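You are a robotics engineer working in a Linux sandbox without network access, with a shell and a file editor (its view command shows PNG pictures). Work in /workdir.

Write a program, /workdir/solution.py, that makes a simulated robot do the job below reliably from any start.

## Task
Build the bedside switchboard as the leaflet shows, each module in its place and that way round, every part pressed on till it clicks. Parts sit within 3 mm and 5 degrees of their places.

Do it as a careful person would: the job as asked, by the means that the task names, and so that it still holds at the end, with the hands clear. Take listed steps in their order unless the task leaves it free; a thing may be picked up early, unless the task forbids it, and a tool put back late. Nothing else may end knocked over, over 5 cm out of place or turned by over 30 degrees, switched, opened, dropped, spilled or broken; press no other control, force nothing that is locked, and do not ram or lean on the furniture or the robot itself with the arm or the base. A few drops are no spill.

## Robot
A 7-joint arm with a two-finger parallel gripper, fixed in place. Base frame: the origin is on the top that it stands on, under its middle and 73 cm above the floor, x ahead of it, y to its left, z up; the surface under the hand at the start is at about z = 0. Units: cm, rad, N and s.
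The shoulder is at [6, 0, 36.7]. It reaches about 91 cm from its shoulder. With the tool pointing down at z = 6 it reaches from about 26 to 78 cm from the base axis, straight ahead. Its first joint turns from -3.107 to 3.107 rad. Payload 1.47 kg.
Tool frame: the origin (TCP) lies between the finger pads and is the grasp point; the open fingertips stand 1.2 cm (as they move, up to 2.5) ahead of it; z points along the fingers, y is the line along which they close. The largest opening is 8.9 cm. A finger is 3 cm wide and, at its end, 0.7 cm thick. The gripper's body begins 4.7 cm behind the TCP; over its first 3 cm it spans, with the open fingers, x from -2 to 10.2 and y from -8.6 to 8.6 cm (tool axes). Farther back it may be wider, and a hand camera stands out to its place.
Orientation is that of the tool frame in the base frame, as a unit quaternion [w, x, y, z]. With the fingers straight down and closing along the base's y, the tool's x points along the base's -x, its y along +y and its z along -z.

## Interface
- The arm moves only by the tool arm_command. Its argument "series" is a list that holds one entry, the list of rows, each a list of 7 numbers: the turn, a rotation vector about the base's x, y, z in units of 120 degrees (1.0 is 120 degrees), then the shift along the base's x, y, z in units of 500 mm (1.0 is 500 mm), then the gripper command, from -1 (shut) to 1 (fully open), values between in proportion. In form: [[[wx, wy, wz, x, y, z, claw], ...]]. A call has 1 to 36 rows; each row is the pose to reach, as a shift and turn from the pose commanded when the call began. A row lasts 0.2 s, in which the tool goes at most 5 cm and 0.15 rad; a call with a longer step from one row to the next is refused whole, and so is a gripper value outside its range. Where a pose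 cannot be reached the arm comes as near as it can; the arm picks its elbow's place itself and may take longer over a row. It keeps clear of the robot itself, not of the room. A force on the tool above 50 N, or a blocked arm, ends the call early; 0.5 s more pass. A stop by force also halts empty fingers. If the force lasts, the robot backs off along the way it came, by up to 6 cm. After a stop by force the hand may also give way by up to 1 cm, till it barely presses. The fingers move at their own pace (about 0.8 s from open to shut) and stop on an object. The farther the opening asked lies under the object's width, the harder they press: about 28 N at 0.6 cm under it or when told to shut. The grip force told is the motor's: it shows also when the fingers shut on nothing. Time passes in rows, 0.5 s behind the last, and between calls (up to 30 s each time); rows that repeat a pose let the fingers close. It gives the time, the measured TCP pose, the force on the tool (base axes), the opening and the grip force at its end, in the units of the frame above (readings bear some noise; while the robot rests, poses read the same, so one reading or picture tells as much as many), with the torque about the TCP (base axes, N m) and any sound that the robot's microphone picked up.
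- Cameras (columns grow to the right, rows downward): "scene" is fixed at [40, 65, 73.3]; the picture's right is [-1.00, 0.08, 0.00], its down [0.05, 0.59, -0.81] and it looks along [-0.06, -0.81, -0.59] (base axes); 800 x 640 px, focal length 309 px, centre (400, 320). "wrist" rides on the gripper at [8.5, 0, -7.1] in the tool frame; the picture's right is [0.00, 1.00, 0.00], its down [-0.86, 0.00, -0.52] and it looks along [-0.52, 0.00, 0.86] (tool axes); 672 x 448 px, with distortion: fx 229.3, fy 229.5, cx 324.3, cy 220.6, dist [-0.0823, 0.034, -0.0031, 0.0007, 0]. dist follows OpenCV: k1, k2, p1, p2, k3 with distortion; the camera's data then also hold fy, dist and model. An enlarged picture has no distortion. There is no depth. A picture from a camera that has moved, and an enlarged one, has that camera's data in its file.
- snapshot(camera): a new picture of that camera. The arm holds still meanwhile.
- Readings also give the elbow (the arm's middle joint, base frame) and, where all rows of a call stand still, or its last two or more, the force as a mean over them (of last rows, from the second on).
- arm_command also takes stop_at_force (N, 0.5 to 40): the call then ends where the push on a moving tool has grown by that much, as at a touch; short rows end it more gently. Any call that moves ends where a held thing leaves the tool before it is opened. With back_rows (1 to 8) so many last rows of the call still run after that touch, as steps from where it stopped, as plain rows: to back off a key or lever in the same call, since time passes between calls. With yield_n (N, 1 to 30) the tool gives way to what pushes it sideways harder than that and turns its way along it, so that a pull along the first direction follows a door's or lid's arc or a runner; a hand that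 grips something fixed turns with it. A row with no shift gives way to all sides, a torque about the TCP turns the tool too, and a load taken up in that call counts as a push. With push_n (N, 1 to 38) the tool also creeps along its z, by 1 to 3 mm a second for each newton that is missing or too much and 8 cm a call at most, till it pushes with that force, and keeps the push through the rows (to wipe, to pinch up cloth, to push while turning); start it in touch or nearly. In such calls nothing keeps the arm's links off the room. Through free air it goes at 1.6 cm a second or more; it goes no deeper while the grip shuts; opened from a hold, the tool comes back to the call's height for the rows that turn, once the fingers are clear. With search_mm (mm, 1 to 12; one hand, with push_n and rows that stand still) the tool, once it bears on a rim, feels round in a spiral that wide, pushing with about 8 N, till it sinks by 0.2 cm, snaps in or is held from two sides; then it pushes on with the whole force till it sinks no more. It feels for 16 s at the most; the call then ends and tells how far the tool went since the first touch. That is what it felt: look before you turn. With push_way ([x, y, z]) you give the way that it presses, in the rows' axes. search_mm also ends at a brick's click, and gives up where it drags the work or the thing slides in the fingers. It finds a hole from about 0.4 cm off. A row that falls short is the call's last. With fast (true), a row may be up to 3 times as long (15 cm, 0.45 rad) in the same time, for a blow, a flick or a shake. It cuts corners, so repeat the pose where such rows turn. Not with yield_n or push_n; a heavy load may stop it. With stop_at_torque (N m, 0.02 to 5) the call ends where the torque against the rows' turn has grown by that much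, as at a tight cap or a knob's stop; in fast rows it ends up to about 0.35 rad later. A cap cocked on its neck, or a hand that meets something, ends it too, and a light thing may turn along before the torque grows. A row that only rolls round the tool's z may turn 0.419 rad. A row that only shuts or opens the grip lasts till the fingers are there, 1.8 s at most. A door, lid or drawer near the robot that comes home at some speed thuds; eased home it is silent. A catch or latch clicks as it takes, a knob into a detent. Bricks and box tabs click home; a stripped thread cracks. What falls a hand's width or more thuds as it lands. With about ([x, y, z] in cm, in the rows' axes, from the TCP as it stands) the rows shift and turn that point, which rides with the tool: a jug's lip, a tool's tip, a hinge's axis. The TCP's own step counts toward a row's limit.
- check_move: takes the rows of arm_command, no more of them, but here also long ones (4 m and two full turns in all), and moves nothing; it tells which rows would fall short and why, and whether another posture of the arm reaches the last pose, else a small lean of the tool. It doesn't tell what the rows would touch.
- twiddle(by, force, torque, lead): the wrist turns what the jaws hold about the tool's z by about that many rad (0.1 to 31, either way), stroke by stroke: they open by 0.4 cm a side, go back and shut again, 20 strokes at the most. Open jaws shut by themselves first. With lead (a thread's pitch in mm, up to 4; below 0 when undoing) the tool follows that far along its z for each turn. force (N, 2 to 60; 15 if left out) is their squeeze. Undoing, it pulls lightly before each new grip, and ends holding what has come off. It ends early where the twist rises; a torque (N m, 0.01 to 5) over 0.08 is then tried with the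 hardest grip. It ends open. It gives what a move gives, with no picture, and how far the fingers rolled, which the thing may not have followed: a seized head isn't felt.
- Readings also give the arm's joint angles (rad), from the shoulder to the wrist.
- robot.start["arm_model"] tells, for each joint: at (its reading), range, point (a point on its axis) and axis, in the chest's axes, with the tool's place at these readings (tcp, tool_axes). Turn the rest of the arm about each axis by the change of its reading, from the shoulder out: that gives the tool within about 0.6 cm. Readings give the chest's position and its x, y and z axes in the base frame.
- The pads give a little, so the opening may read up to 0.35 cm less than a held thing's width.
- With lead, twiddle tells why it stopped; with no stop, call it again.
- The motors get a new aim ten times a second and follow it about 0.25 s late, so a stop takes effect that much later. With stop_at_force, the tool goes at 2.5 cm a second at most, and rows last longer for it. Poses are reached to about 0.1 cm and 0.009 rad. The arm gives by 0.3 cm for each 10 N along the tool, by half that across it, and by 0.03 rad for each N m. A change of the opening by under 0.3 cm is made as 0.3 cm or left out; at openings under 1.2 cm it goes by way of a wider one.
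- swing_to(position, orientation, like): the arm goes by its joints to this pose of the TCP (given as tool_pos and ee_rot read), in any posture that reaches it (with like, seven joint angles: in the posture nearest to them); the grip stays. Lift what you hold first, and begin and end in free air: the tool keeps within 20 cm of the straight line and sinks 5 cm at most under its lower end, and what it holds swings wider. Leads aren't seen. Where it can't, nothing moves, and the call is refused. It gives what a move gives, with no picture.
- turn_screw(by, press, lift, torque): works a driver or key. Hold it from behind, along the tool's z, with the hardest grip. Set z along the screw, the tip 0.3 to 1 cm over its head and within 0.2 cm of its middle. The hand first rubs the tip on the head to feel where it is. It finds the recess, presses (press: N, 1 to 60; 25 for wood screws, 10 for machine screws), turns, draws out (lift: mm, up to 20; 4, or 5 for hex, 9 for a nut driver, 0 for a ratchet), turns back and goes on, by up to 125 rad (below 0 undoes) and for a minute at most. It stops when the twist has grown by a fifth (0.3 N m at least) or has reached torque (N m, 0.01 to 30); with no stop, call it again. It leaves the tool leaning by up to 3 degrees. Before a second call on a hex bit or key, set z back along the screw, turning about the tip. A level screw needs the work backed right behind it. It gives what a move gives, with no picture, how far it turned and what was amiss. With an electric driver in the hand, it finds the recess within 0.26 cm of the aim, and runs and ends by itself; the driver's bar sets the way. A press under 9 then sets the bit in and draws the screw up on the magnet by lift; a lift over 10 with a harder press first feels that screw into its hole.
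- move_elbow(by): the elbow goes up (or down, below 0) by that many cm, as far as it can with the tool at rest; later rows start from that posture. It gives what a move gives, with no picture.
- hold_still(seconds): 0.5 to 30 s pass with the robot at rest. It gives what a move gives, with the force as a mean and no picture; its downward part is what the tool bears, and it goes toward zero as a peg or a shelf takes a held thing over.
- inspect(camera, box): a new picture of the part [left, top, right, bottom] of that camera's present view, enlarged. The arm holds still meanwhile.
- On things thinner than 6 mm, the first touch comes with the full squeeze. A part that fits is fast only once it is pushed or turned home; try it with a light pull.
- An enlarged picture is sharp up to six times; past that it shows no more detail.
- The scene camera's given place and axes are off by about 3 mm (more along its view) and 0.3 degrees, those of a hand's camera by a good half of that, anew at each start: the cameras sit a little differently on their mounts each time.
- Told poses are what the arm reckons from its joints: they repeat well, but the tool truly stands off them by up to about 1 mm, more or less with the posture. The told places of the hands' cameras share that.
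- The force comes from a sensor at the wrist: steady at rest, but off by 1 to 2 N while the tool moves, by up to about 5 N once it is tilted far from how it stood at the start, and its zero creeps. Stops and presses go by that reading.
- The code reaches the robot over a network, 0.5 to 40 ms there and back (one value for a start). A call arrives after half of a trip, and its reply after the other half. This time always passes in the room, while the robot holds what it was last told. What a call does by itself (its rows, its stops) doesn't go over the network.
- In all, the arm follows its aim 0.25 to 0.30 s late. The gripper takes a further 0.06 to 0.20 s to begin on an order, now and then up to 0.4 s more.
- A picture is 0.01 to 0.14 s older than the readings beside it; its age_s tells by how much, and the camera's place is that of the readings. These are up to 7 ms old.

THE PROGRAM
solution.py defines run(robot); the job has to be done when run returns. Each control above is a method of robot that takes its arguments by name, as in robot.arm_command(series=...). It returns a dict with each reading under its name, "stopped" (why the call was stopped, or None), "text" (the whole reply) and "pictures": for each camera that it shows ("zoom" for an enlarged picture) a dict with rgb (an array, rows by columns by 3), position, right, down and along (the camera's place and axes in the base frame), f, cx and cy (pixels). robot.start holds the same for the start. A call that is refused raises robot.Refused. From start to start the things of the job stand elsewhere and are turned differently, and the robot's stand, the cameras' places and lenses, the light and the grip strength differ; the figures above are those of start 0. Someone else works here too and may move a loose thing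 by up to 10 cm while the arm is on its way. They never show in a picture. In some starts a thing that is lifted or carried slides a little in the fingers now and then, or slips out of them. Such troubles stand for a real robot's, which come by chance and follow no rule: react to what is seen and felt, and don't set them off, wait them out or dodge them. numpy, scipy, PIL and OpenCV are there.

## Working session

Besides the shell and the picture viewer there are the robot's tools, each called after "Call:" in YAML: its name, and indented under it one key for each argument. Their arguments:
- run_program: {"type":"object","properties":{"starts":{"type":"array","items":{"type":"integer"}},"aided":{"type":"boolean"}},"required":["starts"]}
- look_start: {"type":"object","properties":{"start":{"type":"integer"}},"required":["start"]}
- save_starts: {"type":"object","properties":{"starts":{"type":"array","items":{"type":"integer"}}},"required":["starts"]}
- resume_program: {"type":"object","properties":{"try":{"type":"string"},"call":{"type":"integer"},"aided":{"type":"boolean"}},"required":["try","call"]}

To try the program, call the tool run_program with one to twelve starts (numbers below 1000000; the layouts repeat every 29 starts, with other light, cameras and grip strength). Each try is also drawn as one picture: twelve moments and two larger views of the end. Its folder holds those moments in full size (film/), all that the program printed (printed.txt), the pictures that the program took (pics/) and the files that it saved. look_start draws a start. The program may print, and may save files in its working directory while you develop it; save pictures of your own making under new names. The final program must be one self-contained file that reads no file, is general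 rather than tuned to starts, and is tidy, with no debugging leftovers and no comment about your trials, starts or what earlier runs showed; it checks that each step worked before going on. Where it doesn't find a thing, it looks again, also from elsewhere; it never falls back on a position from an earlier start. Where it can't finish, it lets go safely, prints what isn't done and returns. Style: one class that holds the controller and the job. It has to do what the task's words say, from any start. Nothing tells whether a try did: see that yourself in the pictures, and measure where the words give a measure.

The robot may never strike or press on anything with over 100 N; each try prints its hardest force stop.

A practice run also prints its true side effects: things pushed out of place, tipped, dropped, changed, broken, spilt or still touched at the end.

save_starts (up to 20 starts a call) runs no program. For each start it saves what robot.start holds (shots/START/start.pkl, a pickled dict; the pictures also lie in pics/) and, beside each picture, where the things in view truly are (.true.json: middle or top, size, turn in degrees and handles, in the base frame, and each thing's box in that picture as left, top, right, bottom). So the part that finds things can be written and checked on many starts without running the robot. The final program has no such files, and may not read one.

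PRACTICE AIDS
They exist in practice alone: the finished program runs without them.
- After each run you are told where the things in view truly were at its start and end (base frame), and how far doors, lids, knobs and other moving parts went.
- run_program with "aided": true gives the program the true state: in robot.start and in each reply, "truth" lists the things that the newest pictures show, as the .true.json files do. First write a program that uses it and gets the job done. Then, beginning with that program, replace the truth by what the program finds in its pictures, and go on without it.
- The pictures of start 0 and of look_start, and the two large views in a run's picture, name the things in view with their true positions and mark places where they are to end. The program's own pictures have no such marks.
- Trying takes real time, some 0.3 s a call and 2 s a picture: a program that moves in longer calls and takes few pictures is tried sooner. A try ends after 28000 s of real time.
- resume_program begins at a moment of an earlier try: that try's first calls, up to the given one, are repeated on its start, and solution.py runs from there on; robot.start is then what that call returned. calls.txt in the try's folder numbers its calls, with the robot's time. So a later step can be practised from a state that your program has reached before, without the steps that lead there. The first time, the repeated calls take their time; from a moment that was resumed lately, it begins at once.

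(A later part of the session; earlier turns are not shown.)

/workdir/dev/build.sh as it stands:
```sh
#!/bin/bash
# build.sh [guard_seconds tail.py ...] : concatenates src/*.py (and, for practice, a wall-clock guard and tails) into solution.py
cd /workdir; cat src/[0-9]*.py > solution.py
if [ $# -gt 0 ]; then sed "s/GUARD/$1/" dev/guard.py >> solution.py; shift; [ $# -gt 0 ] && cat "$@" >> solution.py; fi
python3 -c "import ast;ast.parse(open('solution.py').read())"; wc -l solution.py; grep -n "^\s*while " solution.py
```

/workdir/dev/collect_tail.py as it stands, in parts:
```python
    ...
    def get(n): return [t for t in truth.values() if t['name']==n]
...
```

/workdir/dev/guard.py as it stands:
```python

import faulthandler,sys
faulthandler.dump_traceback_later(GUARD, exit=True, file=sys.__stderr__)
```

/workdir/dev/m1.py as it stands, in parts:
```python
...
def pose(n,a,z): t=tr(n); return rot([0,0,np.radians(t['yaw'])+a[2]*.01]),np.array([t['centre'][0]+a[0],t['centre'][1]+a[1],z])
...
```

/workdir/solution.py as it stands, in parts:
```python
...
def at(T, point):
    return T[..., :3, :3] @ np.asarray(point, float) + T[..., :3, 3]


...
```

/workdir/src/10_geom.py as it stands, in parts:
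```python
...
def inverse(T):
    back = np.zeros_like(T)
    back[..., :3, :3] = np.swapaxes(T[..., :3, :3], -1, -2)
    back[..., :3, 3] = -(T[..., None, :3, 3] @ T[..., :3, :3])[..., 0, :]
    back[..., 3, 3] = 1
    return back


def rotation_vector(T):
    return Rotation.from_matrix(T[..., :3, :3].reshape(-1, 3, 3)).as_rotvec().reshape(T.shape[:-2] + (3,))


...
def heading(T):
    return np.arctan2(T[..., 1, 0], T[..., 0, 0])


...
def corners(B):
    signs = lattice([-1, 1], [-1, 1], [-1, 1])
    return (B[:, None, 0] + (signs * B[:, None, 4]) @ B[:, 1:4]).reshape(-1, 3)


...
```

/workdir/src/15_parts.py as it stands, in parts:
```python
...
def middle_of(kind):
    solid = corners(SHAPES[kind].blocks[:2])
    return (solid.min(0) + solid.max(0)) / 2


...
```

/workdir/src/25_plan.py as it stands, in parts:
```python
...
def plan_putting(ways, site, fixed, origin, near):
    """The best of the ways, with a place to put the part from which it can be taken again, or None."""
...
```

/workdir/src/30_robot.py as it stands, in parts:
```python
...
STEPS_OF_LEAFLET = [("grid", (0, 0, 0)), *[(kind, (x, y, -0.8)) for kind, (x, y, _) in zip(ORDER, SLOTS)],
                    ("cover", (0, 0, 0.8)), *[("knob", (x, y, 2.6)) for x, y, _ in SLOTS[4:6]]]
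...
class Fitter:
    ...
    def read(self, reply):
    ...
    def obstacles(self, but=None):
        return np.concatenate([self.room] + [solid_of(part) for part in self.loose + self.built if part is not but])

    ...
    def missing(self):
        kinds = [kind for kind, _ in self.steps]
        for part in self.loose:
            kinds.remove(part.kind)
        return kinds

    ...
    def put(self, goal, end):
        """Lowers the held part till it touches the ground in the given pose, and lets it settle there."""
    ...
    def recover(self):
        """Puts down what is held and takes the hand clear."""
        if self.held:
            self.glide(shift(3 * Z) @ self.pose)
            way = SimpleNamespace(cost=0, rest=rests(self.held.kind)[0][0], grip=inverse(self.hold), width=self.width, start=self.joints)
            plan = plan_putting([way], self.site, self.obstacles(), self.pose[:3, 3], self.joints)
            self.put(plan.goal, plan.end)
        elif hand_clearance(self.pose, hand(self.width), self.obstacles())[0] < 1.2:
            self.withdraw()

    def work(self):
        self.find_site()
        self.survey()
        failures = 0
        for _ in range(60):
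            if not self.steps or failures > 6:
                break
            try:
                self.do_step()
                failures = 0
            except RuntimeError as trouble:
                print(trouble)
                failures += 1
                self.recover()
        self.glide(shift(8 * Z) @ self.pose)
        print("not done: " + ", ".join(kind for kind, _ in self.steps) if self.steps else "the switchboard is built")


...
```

```bash
cd /workdir; cat > dev/log_tail.py <<'EOF'


import pickle, time, traceback
NAMES={'surface case':'case','grid frame':'grid','cover plate':'cover','indicator module':'indicator','white switch module':'switch','dimmer module':'dimmer','fan regulator module':'fan','three-pin module':'socket','red switch module':'red','charger module':'charger','blank module':'blank','small knob':'knob'}
np.set_printoptions(suppress=True, precision=2, linewidth=200)
_log=open('log.txt','w',buffering=1)
def say(*a): print(*a,file=_log)
class Spy:
    def __init__(s,robot): s.r=robot; s.n=0; s.start=robot.start; s.Refused=robot.Refused; s.truth=[]; s.f=None; s.states={}
    def __getattr__(s,name):
        def call(**k):
            s.n+=1
            fr=sys._getframe(1); who=[]
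            for _ in range(12):
                if fr is None or fr.f_code.co_name in('work','run'): break
                if fr.f_code.co_name not in who+['glide','swing','<listcomp>','inner']: who.append(fr.f_code.co_name)
                fr=fr.f_back
            try: r=getattr(s.r,name)(**k)
            except s.Refused as e: say(s.n,name,'<'.join(who[:3]),'REFUSED',str(e)[:200]); raise
            if r.get('truth'): s.truth=[t for t in r['truth'] if t['name'] in NAMES and 'size' in t]
            if name=='inspect': say(s.n,'photo','<'.join(who[1:3]),k['box']); return r
            f=s.f; p=np.array(r['tool_pos'])
            if f is not None and f.site is not None: p=at(inverse(f.site),p)
            o={a:b for a,b in k.items() if a not in('series','position','orientation','like','push_way')}
            dq=''
            if name=='swing_to': d=np.abs(np.array(r['joint angles'])-k['like']).max(); dq=f'dq {d:.2f}' if d>.1 else ''
            heard=r['text'].partition('heard:')[2].split('\n')[0]
            say(s.n,f"{r['time']:.1f}",'<'.join(who[:3]),o or '',p,'w',r['gripper_width'],'F',np.array(r['ft_force']),dq,'HEARD'+heard if heard else '',('STOP '+r['stopped'][:110]) if r['stopped'] else '')
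            return r
        return call
def err(spy,kind,T):
    c=[t for t in spy.truth if NAMES[t['name']]==kind]
    if not c: return ''
    s=corners(SHAPES[kind].blocks); m=at(T,(s.min(0)+s.max(0))/2); t=min(c,key=lambda t:np.linalg.norm(t['centre']-m))
    return f"err {m-t['centre']} tilt {np.degrees(np.arccos(np.clip(T[2,2],-1,1))):.0f}/{t['tilt']} yaw {np.degrees(heading(T)):.0f}/{t['yaw']}"
class Dev(Fitter):
    def where(s,p): return f"{p.kind} {at(inverse(s.site),at(p.pose,middle_of(p.kind)))} up {p.pose[2,2]:.2f} m {getattr(p,'match',0):.2f}"
    def take_stock(s,views,span):
        super().take_stock(views,span)
        for p in s.loose: say('   stock',s.where(p))
        say('   missing',s.missing())
    def confirm(s,p,v):
        b=p.pose; r=super().confirm(p,v); say('   confirm',s.where(p),'moved',(p.pose-b)[:3,3],r,err(s.robot,p.kind,p.pose)); return r
    def check_hold(s):
        r=super().check_hold(); T,a,b=s.holds; G=inverse(s.pose)
        say('   hold',s.held.kind,f'still {a[1]:.2f}',(G@a[0]-G@T)[:3,3],f'slid {b[1]:.2f}',(G@b[0]-G@T)[:3,3],rotation_vector(G@b[0]@inverse(G@T)),err(s.robot,s.held.kind,s.pose@s.hold)); return r
    def measure_seat(s):
        b=s.seat; super().measure_seat(); say('   seat',(s.seat-b)[:3,3],round(heading(s.seat)-heading(b),4),[round(getattr(p,'match',0),2) for p in s.built[:2]],err(s.robot,'case',s.built[0].pose))
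    def do_step(s):
        say('== step',len(STEPS_OF_LEAFLET)-len(s.steps),s.steps[0][0],'call',s.robot.n,'cpu',round(time.process_time()))
        pickle.dump({k:v for k,v in s.__dict__.items() if k not in('robot','reply')},open(f'state{s.robot.n}.pkl','wb'))
        try: super().do_step()
        except RuntimeError as e: say('!! ',e); raise
def run(robot):
    spy=Spy(robot); f=spy.f=Dev(spy)
    try: f.work()
    except Exception: say(traceback.format_exc()); print(traceback.format_exc()[-600:])
EOF
python3 - <<'EOF'
import re
p='/workdir/src/30_robot.py'; s=open(p).read()
s=s.replace("""            plan = plan_putting([way], self.site, self.obstacles(), self.pose[:3, 3], self.joints)
            self.put(plan.goal, plan.end)""","""            plan = plan_putting([way], self.site, self.obstacles(), self.pose[:3, 3], self.joints)
            self.put(plan.goal, plan.end)""")
s=s.replace("if not self.steps or failures > 6:","if not self.steps or failures > 2:")
open(p,'w').write(s)
EOF
dev/build.sh 3300 dev/log_tail.py
```

```text
1617 solution.py
```

Call:
run_program:
  starts: [0,4,8,10]
  aided: true

```text
start 0: the program ran to its end; ended at 547 s after 357 calls; force stops 0; side effects: none; picture: runs/015_start0/film.png
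truly, at the start (base frame, cm): grid frame middle [53.4, 23.8, 2.4], turned -114.0 degrees; indicator module middle [71.5, 13.4, 2.8], turned -153.0 degrees; white switch module middle [85.3, 18.9, 1.9], turned 37.0 degrees; white switch module middle [50.6, -15.8, 2.8], turned 173.0 degrees; white switch module middle [24.3, -36.3, 2.8], turned -126.0 degrees; white switch module middle [55.2, -8.5, 2.8], turned 48.0 degrees; dimmer module middle [57.3, 7.7, 2.8], turned -149.0 degrees; fan regulator module middle [64.5, 2.4, 2.8], turned 109.0 degrees; three-pin module middle [43.6, -19.3, 3.4], turned 54.0 degrees; red switch module middle [34.1, -40.4, 2.1], turned -51.0 degrees; charger module middle [67.4, 8.6, 2.8], turned -12.0 degrees; blank module middle [62.9, -2.8, 3.4], turned -135.0 degrees; cover plate middle [24.0, -19.1, 2.5], turned -135.0 degrees; small knob middle [37.6, 6.2, 2.5], turned -154.0 degrees; small knob middle [30.1, 1.3, 2.5], turned 48.0 degrees; surface case middle [44.9, -1.8, 4.5], turned -135.0 degrees
truly, at the end (base frame, cm): grid frame middle [45.0, -1.7, 6.6], turned -135.0 degrees; indicator module middle [51.5, -0.1, 6.9], turned -135.0 degrees; white switch module middle [48.3, -3.4, 6.9], turned 45.0 degrees; white switch module middle [39.3, 20.3, 1.1], turned -150.0 degrees; white switch module middle [49.9, -1.9, 8.5], turned -135.0 degrees; white switch module middle [46.6, -5.1, 7.0], turned 45.0 degrees; dimmer module middle [40.3, -3.6, 8.4], turned 135.0 degrees; fan regulator module middle [64.5, 2.4, 2.8], turned 109.0 degrees; three-pin module middle [43.6, -19.3, 3.4], turned 54.0 degrees; red switch module middle [34.1, -40.4, 2.1], turned -51.0 degrees; charger module middle [67.4, 8.6, 2.8], turned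 -12.0 degrees; blank module middle [62.9, -2.8, 3.4], turned -135.0 degrees; cover plate middle [24.0, -19.1, 2.5], turned -135.0 degrees; small knob middle [37.6, 6.2, 2.5], turned -154.0 degrees; small knob middle [30.1, 1.3, 2.5], turned 48.0 degrees; orange sprayer head middle [48.1, -42.4, 62.4], turned -135.0 degrees
the indicator slipped out of the fingers
the switch was not heard to click
the dimmer slipped out of the fingers
the dimmer is not to be found
the dimmer is not to be found
not done: dimmer, fan, socket, red, switch, charger, blank, cover, knob, knob

start 4: the program ran to its end; ended at 305 s after 188 calls; force stops 0; side effects: none; picture: runs/015_start4/film.png
truly, at the start (base frame, cm): grid frame middle [52.0, 27.9, 2.4], turned -52.0 degrees; indicator module middle [73.0, 23.9, 1.9], turned 38.0 degrees; white switch module middle [67.6, 12.1, 2.8], turned 69.0 degrees; white switch module middle [37.0, -20.9, 2.8], turned 108.0 degrees; white switch module middle [7.6, -33.8, 1.8], turned -124.0 degrees; white switch module middle [51.6, -7.1, 3.5], turned -135.0 degrees; dimmer module middle [41.7, -15.6, 2.8], turned -155.0 degrees; fan regulator module middle [60.8, 3.6, 2.8], turned -46.0 degrees; three-pin module middle [32.2, -26.5, 3.4], turned -135.0 degrees; red switch module middle [19.8, -33.4, 2.8], turned 9.0 degrees; charger module middle [68.1, 5.3, 2.8], turned 49.0 degrees; blank module middle [49.6, 5.4, 2.8], turned -161.0 degrees; cover plate middle [17.0, -19.1, 2.5], turned -135.0 degrees; small knob middle [39.2, 17.0, 2.5], turned 64.0 degrees; small knob middle [29.1, 7.3, 2.5], turned 144.0 degrees; switchboard leaflet middle [59.8, -22.7, 13.3], turned -134.0 degrees
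truly, at the end (base frame, cm): grid frame middle [37.9, -1.8, 6.6], turned -135.0 degrees; indicator module middle [44.4, -0.1, 6.9], turned 46.0 degrees; white switch module middle [42.8, -1.8, 6.9], turned 45.0 degrees; white switch module middle [52.2, 21.2, 2.8], turned 150.0 degrees; white switch module middle [29.6, 34.3, 1.1], turned 150.0 degrees; white switch module middle [51.6, -7.1, 3.5], turned -135.0 degrees; dimmer module middle [41.7, -15.4, 2.8], turned -155.0 degrees; fan regulator module middle [60.9, 3.6, 2.8], turned -46.0 degrees; three-pin module middle [32.2, -26.5, 3.4], turned -135.0 degrees; red switch module middle [19.9, -33.4, 2.8], turned 9.0 degrees; charger module middle [68.1, 5.3, 2.8], turned 49.0 degrees; blank module middle [49.6, 5.4, 2.8], turned -161.0 degrees; cover plate middle [17.0, -19.1, 2.5], turned -135.0 degrees; small knob middle [39.2, 17.0, 2.5], turned 64.0 degrees; small knob middle [29.1, 7.3, 2.5], turned 144.0 degrees; switchboard leaflet middle [59.8, -22.7, 13.3], turned -134.0 degrees
the switch can't be reached
the switch can't be reached
the switch slipped out of the fingers
not done: switch, switch, dimmer, fan, socket, red, switch, charger, blank, cover, knob, knob

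start 8: the program ran to its end; ended at 826 s after 442 calls; force stops 0; side effects: sb knob is still touched; picture: runs/015_start8/film.png
truly, at the start (base frame, cm): grid frame middle [18.4, 31.4, 2.4], turned 135.0 degrees; indicator module middle [22.8, 42.8, 2.8], turned 77.0 degrees; white switch module middle [27.0, 46.8, 1.9], turned 45.0 degrees; white switch module middle [58.7, 7.1, 3.5], turned -45.0 degrees; white switch module middle [80.5, -15.6, 1.1], turned -63.0 degrees; white switch module middle [44.8, 19.6, 2.8], turned -107.0 degrees; dimmer module middle [37.2, 28.7, 2.8], turned 70.0 degrees; fan regulator module middle [53.1, 10.8, 2.8], turned -87.0 degrees; three-pin module middle [62.6, -1.3, 3.4], turned -134.0 degrees; red switch module middle [72.2, -11.3, 2.8], turned 101.0 degrees; charger module middle [33.2, 32.5, 3.4], turned -45.0 degrees; blank module middle [41.7, 24.0, 3.4], turned -45.0 degrees; cover plate middle [58.0, -14.8, 2.5], turned -45.0 degrees; small knob middle [24.9, 7.1, 2.5], turned -37.0 degrees; small knob middle [33.4, -4.4, 2.5], turned 99.0 degrees; surface case middle [40.7, 6.0, 4.5], turned -45.0 degrees
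truly, at the end (base frame, cm): indicator module middle [39.0, 12.6, 6.9], turned 135.0 degrees; white switch module middle [38.9, 2.7, 6.9], turned 135.0 degrees; white switch module middle [40.6, 11.0, 6.9], turned -45.0 degrees; white switch module middle [42.3, 9.3, 6.9], turned -45.0 degrees; white switch module middle [43.9, 7.7, 6.9], turned 135.0 degrees; dimmer module middle [45.4, 6.1, 7.9], turned -45.0 degrees; fan regulator module middle [47.1, 4.4, 7.3], turned -45.0 degrees; three-pin module middle [34.8, 6.8, 6.8], turned -45.0 degrees; red switch module middle [37.3, 4.4, 6.9], turned 135.0 degrees; charger module middle [40.6, 1.1, 7.0], turned -45.0 degrees; blank module middle [42.2, -0.5, 6.8], turned -45.0 degrees; cover plate middle [40.6, 6.0, 7.5], turned -45.0 degrees; small knob middle [24.9, 7.1, 2.5], turned -37.0 degrees; small knob middle [45.2, 6.3, 14.1], turned 158.0 degrees; surface case middle [40.6, 6.0, 4.5], turned -45.0 degrees; electrics board middle [42.1, 7.4, 1.5], turned -45.0 degrees
the dimmer was not heard to click
the charger was not heard to click
the knob won't go into its place
ce, self.fetch(kind, place))
  File "solution.py", line 1498, in set_in
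    raise RuntimeError(f"the {kind} won't go into its place")
RuntimeError: the knob won't go into its place

During handling of the above exception, another exception occurred:

Traceback (most recent call last):
  File "solution.py", line 1616, in run
    try: f.work()
         ~~~~~~^^
  File "solution.py", line 1551, in work
    self.recover()
    ~~~~~~~~~~~~^^
  File "solution.py", line 1534, in recover
    self.put(plan.goal, plan.end)
             ^^^^^^^^^
AttributeError: 'NoneType' object has no attribute 'goal'

start 10: the program ran to its end; ended at 948 s after 574 calls; force stops 0; side effects: none; picture: runs/015_start10/film.png
truly, at the start (base frame, cm): grid frame middle [64.4, 29.7, 2.4], turned -100.0 degrees; indicator module middle [79.7, 20.3, 2.8], turned 124.0 degrees; white switch module middle [81.5, 13.0, 2.8], turned -78.0 degrees; white switch module middle [48.5, -20.3, 2.8], turned 27.0 degrees; white switch module middle [34.4, -25.8, 2.8], turned 82.0 degrees; white switch module middle [58.9, 13.7, 2.8], turned 36.0 degrees; dimmer module middle [54.5, -12.7, 2.8], turned -150.0 degrees; fan regulator module middle [69.0, 2.6, 2.8], turned 50.0 degrees; three-pin module middle [42.8, -23.0, 3.4], turned -135.0 degrees; red switch module middle [29.7, -40.8, 1.7], turned -156.0 degrees; charger module middle [83.8, 26.3, 2.2], turned 50.0 degrees; blank module middle [63.5, 7.2, 2.8], turned 52.0 degrees; cover plate middle [27.6, -15.6, 2.5], turned -135.0 degrees; small knob middle [47.4, 16.5, 2.5], turned -175.0 degrees; small knob middle [34.2, 5.9, 2.5], turned -47.0 degrees; surface case middle [48.4, 1.8, 4.5], turned -135.0 degrees
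truly, at the end (base frame, cm): grid frame middle [48.6, 1.8, 6.6], turned -135.0 degrees; indicator module middle [55.1, 3.3, 6.9], turned -135.0 degrees; white switch module middle [50.3, -1.6, 6.9], turned 45.0 degrees; white switch module middle [51.9, 0.1, 6.9], turned 45.0 degrees; white switch module middle [53.5, 1.7, 6.9], turned 45.0 degrees; white switch module middle [45.3, 3.4, 6.9], turned 45.0 degrees; dimmer module middle [48.6, -3.2, 7.3], turned 45.0 degrees; fan regulator module middle [47.0, -4.8, 7.3], turned 45.0 degrees; three-pin module middle [49.4, 7.5, 6.8], turned -135.0 degrees; red switch module middle [46.9, 5.0, 6.9], turned 45.0 degrees; charger module middle [43.7, 1.8, 6.8], turned -135.0 degrees; blank module middle [42.1, 0.2, 6.8], turned 44.0 degrees; cover plate middle [48.6, 1.8, 7.5], turned -135.0 degrees; small knob middle [47.0, -4.8, 9.2], turned 115.0 degrees; small knob middle [48.6, -3.2, 9.2], turned -77.0 degrees; surface case middle [48.6, 1.8, 4.5], turned -135.0 degrees
the charger slipped out of the fingers
the blank slipped out of the fingers
the cover slipped out of the fingers
the switchboard is built
```

```bash
cd /workdir; grep -n "==\|!!" runs/015_start0/log.txt; awk '/== step 2 /,/== step 3 /' runs/015_start0/log.txt | cut -c1-220
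```

```text
58:== step 0 grid call 39 cpu 24
85:== step 1 indicator call 62 cpu 25
124:!!  the indicator slipped out of the fingers
125:== step 1 indicator call 96 cpu 26
172:== step 2 switch call 124 cpu 28
222:== step 3 switch call 169 cpu 30
280:== step 4 switch call 221 cpu 32
312:== step 5 dimmer call 249 cpu 33
336:!!  the dimmer slipped out of the fingers
337:== step 5 dimmer call 270 cpu 34
415:!!  the dimmer is not to be found
416:== step 5 dimmer call 316 cpu 42
476:!!  the dimmer is not to be found
== step 2 switch call 124 cpu 28
125 188.9 grip<pick<rearrange  [-5.22  3.56 12.68] w 4.99 F [ 0.1  0.  -0.1]   
126 191.4 travel<pick<rearrange  [-24.6   11.56  17.25] w 4.99 F [0.3 0.1 0. ]   
127 193.8 travel<pick<rearrange  [-40.41  12.97   8.43] w 4.99 F [-0.1  0.4 -0.2]   
128 photo pick<rearrange [263, 159, 386, 288]
   confirm switch [-43.23  14.12   1.84] up -0.04 m 0.96 moved [ 0.02 -0.01  0.  ] True err [ 0.04  0.   -0.06] tilt 92/92 yaw 38/37.0
129 196.4 pick<rearrange<fetch {'stop_at_force': 6} [-42.79  13.81   4.14] w 4.99 F [ 0.  -0.2  0.2]   
130 198.1 pick<rearrange<fetch  [-42.8   13.8    4.15] w 3.58 F [-0.1 -0.2  0.2]   
131 199.5 withdraw<pick<rearrange  [-42.74  13.76   8.61] w 3.58 F [ 0.1 -0.2 -0.4]   
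132 202.2 travel<put<rearrange  [-30.   -22.01  12.17] w 3.58 F [0.3 0.1 0. ]   
133 204.9 travel<put<rearrange  [-25.12 -34.64   6.13] w 3.58 F [ 0.2 -0.1 -0.3]   
134 208.8 put<rearrange<fetch {'stop_at_force': 3} [-24.04 -30.8    3.01] w 3.58 F [ 0.1 -0.3  0.7]   STOP stopped in row 13: the force on the tool changed by as much as was asked; the commanded pose now lies on the r
135 210.0 let_go<put<rearrange  [-24.04 -30.8    3.  ] w 4.8 F [ 0.2 -0.2  0. ]   
136 211.3 withdraw<put<rearrange  [-25.01 -34.61   6.1 ] w 4.8 F [ 0.3 -0.4  0.1]   
137 213.2 grip<pick<rearrange  [-25.01 -34.64   6.12] w 5.92 F [ 0.2 -0.3  0. ]   
138 215.0 travel<pick<rearrange  [-10.94 -13.62  22.75] w 5.92 F [0.5 0.3 0. ]   
139 218.3 travel<pick<rearrange  [34.72  9.11  8.96] w 5.92 F [ 0.5 -0.1  0.2]   
140 photo pick<rearrange [252, 156, 396, 263]
   confirm switch [39.13  9.87  2.77] up 0.04 m 0.89 moved [-0.01 -0.   -0.  ] True err [ 0.04 -0.05 -0.02] tilt 87/87 yaw -126/-126.0
141 220.9 pick<rearrange<fetch {'stop_at_force': 6} [37.55  9.6   4.88] w 5.92 F [ 0.3 -0.1  0.1]   
142 223.1 pick<rearrange<fetch  [37.55  9.62  4.88] w 4.48 F [0.3 0.  0.4]   
143 224.4 withdraw<pick<rearrange  [37.5   9.59  9.32] w 4.48 F [ 0.5  0.  -0.1]   
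144 227.1 travel<put<rearrange  [ 2.42  1.89 19.96] w 4.48 F [ 0.2 -0.4  0.1]   
145 229.5 travel<put<rearrange  [-22.38  -2.18   8.1 ] w 4.48 F [ 0.2 -0.4  0.4]   
146 233.0 put<rearrange<fetch {'stop_at_force': 3} [-23.49  -6.     5.15] w 4.48 F [0.4 0.  0.8]   STOP stopped in row 11: the force on the tool changed by as much as was asked; the commanded pose now lies on the r
147 235.0 let_go<put<rearrange  [-23.56  -6.08   5.15] w 5.7 F [0.1 0.  0.4]   
148 236.5 withdraw<put<rearrange  [-22.47  -2.15   8.26] w 5.7 F [ 0.5 -0.3  0.4]   
149 237.9 grip<pick<fetch  [-22.46  -2.16   8.22] w 6.02 F [ 0.  -0.2  0.5]   
150 239.2 travel<pick<fetch  [-21.34  -4.21  13.5 ] w 6.02 F [ 0.2 -0.4  0.2]   
151 240.4 travel<pick<fetch  [-23.92  -7.41  11.56] w 6.02 F [-0.3 -0.2  0.4]   
152 photo pick<fetch [251, 156, 395, 266]
   confirm switch [-24.    -8.03   3.35] up 1.00 m 0.85 moved [-0.07  0.03  0.  ] True err [-0.06  0.11 -0.02] tilt 0/0 yaw -60/-60.0
153 243.1 pick<fetch<do_step {'stop_at_force': 6} [-23.86  -7.5    6.59] w 6.02 F [ 0.1 -0.2  0.4]   
154 244.8 pick<fetch<do_step  [-23.86  -7.5    6.59] w 4.48 F [ 0.1 -0.2  0.4]   
155 246.1 withdraw<pick<fetch  [-23.77  -7.57  11.04] w 4.48 F [ 0.  -0.1 -0.2]   
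156 248.2 travel<hover<set_in  [-13.96  -0.23  19.74] w 4.48 F [ 0.1 -0.2  0. ]   
157 249.5 travel<hover<set_in  [-3.    3.51 15.45] w 4.48 F [ 0.2  0.1 -0.1]   
158 photo check_hold<set_in [254, 198, 394, 304]
   hold switch still 0.65 [-0.06 -0.02 -0.  ] slid 0.86 [ 0.26 -0.    0.31] [-0.    0.19 -0.  ] err [ 0.    0.01 -0.42] tilt 11/0 yaw -135/-135.0
159 252.6 set_in<do_step {'stop_at_force': 4} [-3.73  3.49 12.05] w 4.48 F [1.  0.2 0.9]   STOP stopped in row 11: the force on the tool changed by as much as was asked; the commanded pose now lies on the r
160 270.0 push<set_in<do_step {'push_n': 8, 'search_mm': 4} [-3.78  3.48 11.5 ] w 4.54 F [-8.7 -3.5 12.1]   
161 271.8 push<set_in<do_step {'push_n': 24} [-3.87  3.57 11.39] w 4.54 F [-12.6  -2.9  23.1]   
162 272.5 set_in<do_step  [-3.87  3.56 11.39] w 4.54 F [-5.6 -3.1  6.9]   
163 275.3 let_go<set_in<do_step  [-3.76  3.61 11.42] w 5.38 F [0.3 0.2 0.3]   
164 276.2 set_in<do_step  [-4.06  3.62 14.24] w 5.38 F [-0.1  0.   0. ]   
165 277.6 grip<press<do_step  [-4.08  3.62 14.26] w 0.0 F [0.  0.1 0.1]   
166 278.6 travel<hover<press  [-3.49  3.53 14.11] w 0.0 F [-0.3  0.1  0.1]   
167 280.1 press<do_step {'stop_at_force': 5} [-3.48  3.5  12.89] w 0.0 F [-0.6 -0.3  1.3]   STOP stopped in row 3: the force on the tool changed by as much as was asked; the commanded pose now lies on the ro
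168 282.2 push<press<do_step {'push_n': 36} [-3.56  3.6  12.78] w 0.0 F [-14.7   0.3  35.4]   
169 283.2 press<do_step  [-3.46  3.47 15.11] w 0.0 F [-0.1  0.1  0. ]   
== step 3 switch call 169 cpu 30
```

View /workdir/runs/015_start10/film.png

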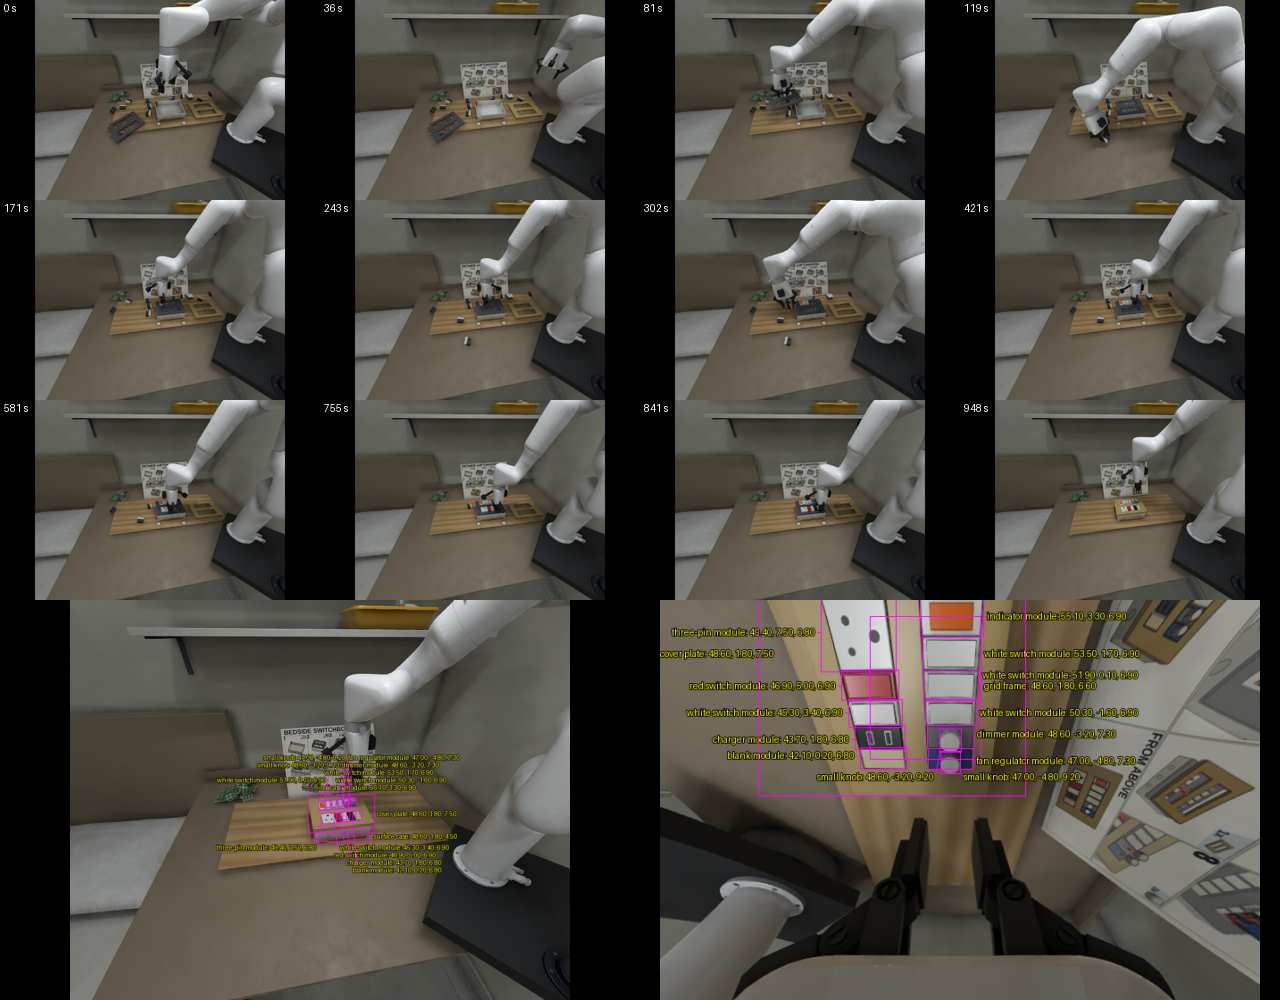

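```bash
cd /workdir; for s in 0 4 8 10; do echo "--- $s"; grep -B1 "^   hold" runs/015_start$s/log.txt | grep -v "^--" | paste - - | sed 's/photo check_hold<set_in \[[^]]*\]//' | cut -c1-190; done
```

```text
--- 0
53 	   hold grid still 0.76 [ 0.02 -0.   -0.  ] slid 0.96 [ 0.02  0.   -0.07] [-0.  0.  0.] err [-0.    0.06 -0.04] tilt 0/0 yaw -135/-135.0
118 	   hold indicator still 0.81 [ 0.01 -0.01  0.  ] slid 0.79 [-0.07  0.    0.17] [ 0.    0.02 -0.  ] err [-0.04  0.04  0.04] tilt 0/0 yaw -135/-135.0
158 	   hold switch still 0.65 [-0.06 -0.02 -0.  ] slid 0.86 [ 0.26 -0.    0.31] [-0.    0.19 -0.  ] err [ 0.    0.01 -0.42] tilt 11/0 yaw -135/-135.0
215 	   hold switch still 0.73 [-0.01 -0.   -0.  ] slid 0.81 [0.06 0.01 0.09] [0.   0.07 0.  ] err [ 0.05  0.01 -0.04] tilt 0/0 yaw -135/45.0
243 	   hold switch still 0.39 [ 0.02 -0.03  0.  ] slid 0.75 [ 0.11 -0.04  0.33] [-0.    0.07 -0.  ] err [ 0.04  0.08 -0.1 ] tilt 4/1 yaw -135/45.0
--- 4
53 	   hold grid still 0.67 [ 0.   -0.04 -0.  ] slid 0.88 [ 0.06 -0.09 -0.07] [ 0.  0. -0.] err [-0.02 -0.   -0.14] tilt 0/0 yaw -135/-135.0
100 	   hold indicator still 0.63 [-0.02  0.05  0.  ] slid 0.84 [0.05 0.08 0.23] [ 0.    0.09 -0.  ] err [-0.03  0.11 -0.23] tilt 5/0 yaw -135/45.0
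129 	   hold switch still 0.69 [-0.02  0.02  0.  ] slid 0.76 [-0.1  -0.01  0.17] [ 0.    0.05 -0.  ] err [-0.1   0.13 -0.02] tilt 0/0 yaw -135/45.0
--- 8
57 	   hold grid still 0.78 [-0.06 -0.04 -0.  ] slid 0.92 [-0.02 -0.05 -0.07] [-0. -0.  0.] err [ 0.03 -0.01 -0.11] tilt 0/0 yaw -45/-45.0
93 	   hold indicator still 0.80 [ 0.02 -0.02  0.  ] slid 0.61 [ 0.42 -0.03  0.04] [-0.    0.14  0.  ] err [-0.02  0.01  0.02] tilt 0/0 yaw -45/135.0
109 	   hold switch still 0.62 [-0.03  0.06  0.  ] slid 0.76 [0.03 0.06 0.12] [0.   0.08 0.  ] err [ 0.06 -0.08 -0.18] tilt 4/0 yaw -45/-45.0
172 	   hold switch still 0.71 [-0.01  0.01  0.  ] slid 0.80 [0.32 0.03 0.27] [ 0.    0.18 -0.  ] err [ 0.02 -0.01  0.  ] tilt 0/0 yaw -45/-44.0
201 	   hold switch still 0.77 [-0.01 -0.02  0.  ] slid 0.76 [-0.04 -0.    0.11] [-0.    0.05  0.  ] err [0.15 0.02 0.  ] tilt 0/0 yaw -45/135.0
231 	   hold dimmer still 0.67 [ 0.07 -0.    0.  ] slid 0.83 [ 0.2  -0.    0.06] [-0.    0.05  0.  ] err [ 0.09  0.   -0.06] tilt 3/0 yaw -45/-45.0
277 	   hold fan still 0.79 [ 0.06 -0.04  0.  ] slid 0.85 [ 0.06 -0.04  0.07] [-0.    0.03  0.  ] err [ 0.09  0.04 -0.08] tilt 0/0 yaw -45/-45.0
293 	   hold socket still 0.64 [ 0.05 -0.08  0.  ] slid 0.84 [-0.04 -0.11  0.06] [-0.   -0.02 -0.  ] err [ 0.07  0.01 -0.09] tilt 1/0 yaw -45/-45.0
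320 	   hold red still 0.77 [ 0.04 -0.03  0.  ] slid 0.87 [ 0.18 -0.01  0.21] [ 0.   0.1 -0. ] err [ 0.1  -0.01 -0.04] tilt 0/0 yaw -45/135.0
348 	   hold switch still 0.75 [-0.06 -0.04 -0.  ] slid 0.74 [-0.07 -0.04  0.06] [-0.    0.05  0.  ] err [ 0.07 -0.01 -0.1 ] tilt 0/0 yaw -45/135.0
364 	   hold charger still 0.74 [-0.   -0.08  0.  ] slid 0.90 [-0.08 -0.1   0.12] [-0.    0.02 -0.  ] err [ 0.03  0.05 -0.17] tilt 1/0 yaw -45/-45.0
385 	   hold blank still 0.67 [-0.04 -0.07 -0.  ] slid 0.65 [ 0.09 -0.1   0.05] [-0.    0.06 -0.  ] err [ 0.08 -0.02  0.04] tilt 0/0 yaw -45/-45.0
405 	   hold cover still 0.83 [ 0.   -0.01 -0.  ] slid 0.91 [ 0.01 -0.01 -0.04] [ 0. -0.  0.] err [ 0.09 -0.06 -0.09] tilt 0/0 yaw -45/-45.0
424 	   hold knob still 0.60 [-0. -0. -0.] slid 0.73 [ 0.2  -0.03 -0.3 ] [-0.   -0.07 -0.  ] err [-0.16  0.14  0.24] tilt 4/0 yaw -45/159.0
430 	   hold knob still 0.69 [-0.03  0.   -0.  ] slid 0.81 [-0.07 -0.   -0.03] [-0.   -0.08 -0.  ] err [-0.09  0.21  0.25] tilt 0/0 yaw -45/158.0
436 	   hold knob still 0.59 [-0.05 -0.01 -0.  ] slid 0.78 [-0.08 -0.02 -0.06] [-0.   -0.08 -0.  ] err [-0.15  0.1   0.24] tilt 4/1 yaw -45/158.0
--- 10
56 	   hold grid still 0.62 [-0.12 -0.   -0.  ] slid 0.92 [-0.06 -0.05 -0.12] [ 0.  0. -0.] err [-0.01 -0.03 -0.04] tilt 0/0 yaw -135/-135.0
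103 	   hold indicator still 0.74 [ 0.02 -0.07  0.  ] slid 0.76 [ 0.34 -0.06  0.07] [-0.    0.12 -0.  ] err [0.12 0.   0.01] tilt 0/0 yaw -135/-135.0
152 	   hold switch still 0.75 [0.01 0.04 0.  ] slid 0.73 [0.01 0.05 0.04] [0.   0.04 0.  ] err [ 0.06 -0.04 -0.05] tilt 0/0 yaw -135/45.0
180 	   hold switch still 0.76 [-0.02 -0.01  0.  ] slid 0.76 [-0.05 -0.03  0.08] [-0.    0.05 -0.  ] err [ 0.07 -0.01 -0.1 ] tilt 0/0 yaw -135/45.0
208 	   hold switch still 0.74 [0.01 0.02 0.  ] slid 0.78 [0.11 0.01 0.17] [0.  0.1 0. ] err [ 0.01  0.   -0.09] tilt 0/0 yaw -135/45.0
247 	   hold dimmer still 0.78 [0.01 0.03 0.  ] slid 0.81 [0.02 0.03 0.05] [ 0.    0.03 -0.  ] err [ 0.08  0.   -0.02] tilt 0/0 yaw -135/45.0
276 	   hold fan still 0.84 [-0.02 -0.02  0.  ] slid 0.87 [-0.09 -0.04  0.11] [-0.    0.02 -0.  ] err [-0.    0.    0.03] tilt 0/0 yaw -135/45.0
292 	   hold socket still 0.79 [-0.01  0.03  0.  ] slid 0.84 [-0.08  0.03  0.04] [ 0.   -0.02  0.  ] err [-0.02  0.06 -0.04] tilt 0/0 yaw -135/-135.0
332 	   hold red still 0.84 [-0.03  0.    0.  ] slid 0.89 [0.12 0.   0.13] [ 0.    0.09 -0.  ] err [ 0.11 -0.01 -0.04] tilt 0/0 yaw -135/44.0
360 	   hold switch still 0.73 [-0.    0.04  0.  ] slid 0.72 [0.09 0.02 0.18] [ 0.   0.1 -0. ] err [ 0.07  0.01 -0.06] tilt 0/0 yaw -135/45.0
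440 	   hold charger still 0.84 [0.02 0.   0.  ] slid 0.89 [ 0.01 -0.01  0.08] [-0.    0.02  0.  ] err [ 0.06 -0.01  0.03] tilt 1/0 yaw -135/-135.0
495 	   hold blank still 0.74 [0.02 0.02 0.  ] slid 0.77 [-0.05  0.02  0.09] [-0. -0.  0.] err [0.07 0.07 0.01] tilt 0/0 yaw -135/45.0
534 	   hold cover still 0.60 [-0.02  0.03 -0.  ] slid 0.79 [-0.    0.05 -0.06] [ 0. -0.  0.] err [-0.01  0.02 -0.11] tilt 0/0 yaw -135/-135.0
553 	   hold knob still 0.61 [-0.05  0.03 -0.  ] slid 0.82 [-0.02  0.03 -0.2 ] [ 0.   -0.07 -0.  ] err [0.14 0.11 0.14] tilt 4/3 yaw -135/-81.0
568 	   hold knob still 0.69 [-0.03 -0.01 -0.  ] slid 0.86 [ 0.09 -0.01 -0.11] [-0.    0.08  0.  ] err [0.11 0.12 0.04] tilt 5/0 yaw -135/118.0
```

```bash
cd /workdir; for s in 0 4 10; do echo "--- $s"; grep -B5 "!!.*slipped" runs/015_start$s/log.txt | cut -c1-200; done
```

```text
--- 0
93 photo pick<fetch [252, 156, 396, 266]
   confirm indicator [-24.01 -29.98   1.65] up 1.00 m 0.89 moved [ 0.03 -0.01 -0.  ] True err [-0.    0.1  -0.05] tilt 0/0 yaw -180/0.0
94 141.1 pick<fetch<do_step {'stop_at_force': 6} [-23.64 -30.28   4.89] w 6.02 F [0.  0.1 0. ]   
95 142.8 pick<fetch<do_step  [-23.64 -30.29   4.9 ] w 4.48 F [0.1 0.1 0.1]   
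96 144.4 withdraw<pick<fetch  [-23.59 -30.32   9.37] w 3.49 F [0.3 0.1 0.1]   STOP stopped in row 4: the held thing left the tool; the commanded pose is now the measured one
!!  the indicator slipped out of the fingers
--
266 443.2 pick<fetch<do_step {'stop_at_force': 6} [-21.83  -7.46   6.6 ] w 6.02 F [0.  0.2 0.5]   
267 445.2 pick<fetch<do_step  [-21.83  -7.47   6.58] w 4.51 F [0.  0.1 0.5]   
268 446.7 withdraw<pick<fetch  [-21.75  -7.48  11.07] w 4.51 F [0.  0.1 0.2]   
269 447.9 travel<hover<set_in  [-9.34  0.71 19.86] w 4.51 F [0.4 0.3 0. ]   
270 449.1 travel<hover<set_in  [-0.35  3.33 16.9 ] w 3.71 F [-0.7 -1.8  0. ] dq 0.17  STOP the held thing left the tool; the commanded pose is now the measured one
!!  the dimmer slipped out of the fingers
--- 4
184 photo pick<rearrange [256, 137, 391, 249]
   confirm switch [ 7.37 12.3   2.77] up 0.04 m 0.88 moved [-0.03  0.06 -0.  ] True err [-10.19  -8.5   -0.72] tilt 87/0 yaw 25/-135.0
185 300.6 pick<rearrange<fetch {'stop_at_force': 6} [ 4.78 13.24  4.82] w 5.88 F [ 0.3 -0.5  0.3]   
186 302.4 pick<rearrange<fetch  [ 4.76 13.24  4.83] w 4.48 F [ 0.3 -0.7  0.2]   
187 303.8 withdraw<pick<rearrange  [ 4.79 13.18  9.38] w 3.67 F [ 0.1 -0.4  0. ]   STOP stopped in row 4: the held thing left the tool; the commanded pose is now the measured one
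!!  the switch slipped out of the fingers
--- 10
   confirm charger [-16.08 -28.02   1.65] up 1.00 m 0.93 moved [ 0.01  0.06 -0.  ] True err [ 0.06  0.07 -0.05] tilt 0/0 yaw -60/120.0
395 680.0 pick<fetch<do_step {'stop_at_force': 6} [-15.99 -27.52   4.86] w 6.0 F [-0.4  0.2  0.1]   
396 681.7 pick<fetch<do_step  [-15.88 -27.53   4.88] w 4.49 F [-0.4  0.2  0.3]   
397 683.1 withdraw<pick<fetch  [-15.87 -27.54   9.36] w 4.49 F [-0.6  0.  -0.3]   
398 684.7 travel<hover<set_in  [ -8.06 -12.71  19.05] w 3.67 F [-0.4  0.4  0.1]  HEARD thud STOP the held thing left the tool; the commanded pose is now the measured one
!!  the charger slipped out of the fingers
--
   confirm blank [-14.52   6.9    2.77] up 0.04 m 0.72 moved [ 0.04  0.02 -0.  ] True err [ 0.05 -0.03 -0.03] tilt 87/87 yaw -128/52.0
452 768.6 pick<rearrange<fetch {'stop_at_force': 6} [-13.96   6.91   4.59] w 5.88 F [-0.2  0.   0.6]   
453 770.3 pick<rearrange<fetch  [-14.     6.98   4.63] w 4.49 F [-0.5 -0.1  0.5]   
454 771.7 withdraw<pick<rearrange  [-13.98   6.94   9.1 ] w 4.49 F [-0.3 -0.2  0.2]   
455 773.1 travel<put<rearrange  [-16.95 -21.19   8.  ] w 3.67 F [-2.2  3.4 -1.2] dq 0.13  STOP the held thing left the tool; the commanded pose is now the measured one
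!!  the blank slipped out of the fingers
--
509 photo pick<fetch [65, 0, 585, 341]
   confirm cover [27.04 -2.51  2.41] up 1.00 m 0.81 moved [ 0.01 -0.02  0.  ] True err [ 0.01  0.04 -0.09] tilt 0/0 yaw -135/-135.0
510 857.4 pick<fetch<do_step {'stop_at_force': 6} [27.01 -2.54  5.09] w 3.67 F [-0.3 -0.2  0.6]   
511 858.6 pick<fetch<do_step  [27.01 -2.55  5.1 ] w 2.31 F [0.3 0.7 0.4]   
512 859.8 withdraw<pick<fetch  [27.01 -2.63  9.56] w 1.48 F [-0.5  0.1  0.4]   STOP stopped in row 4: the held thing left the tool; the commanded pose is now the measured one
!!  the cover slipped out of the fingers
```

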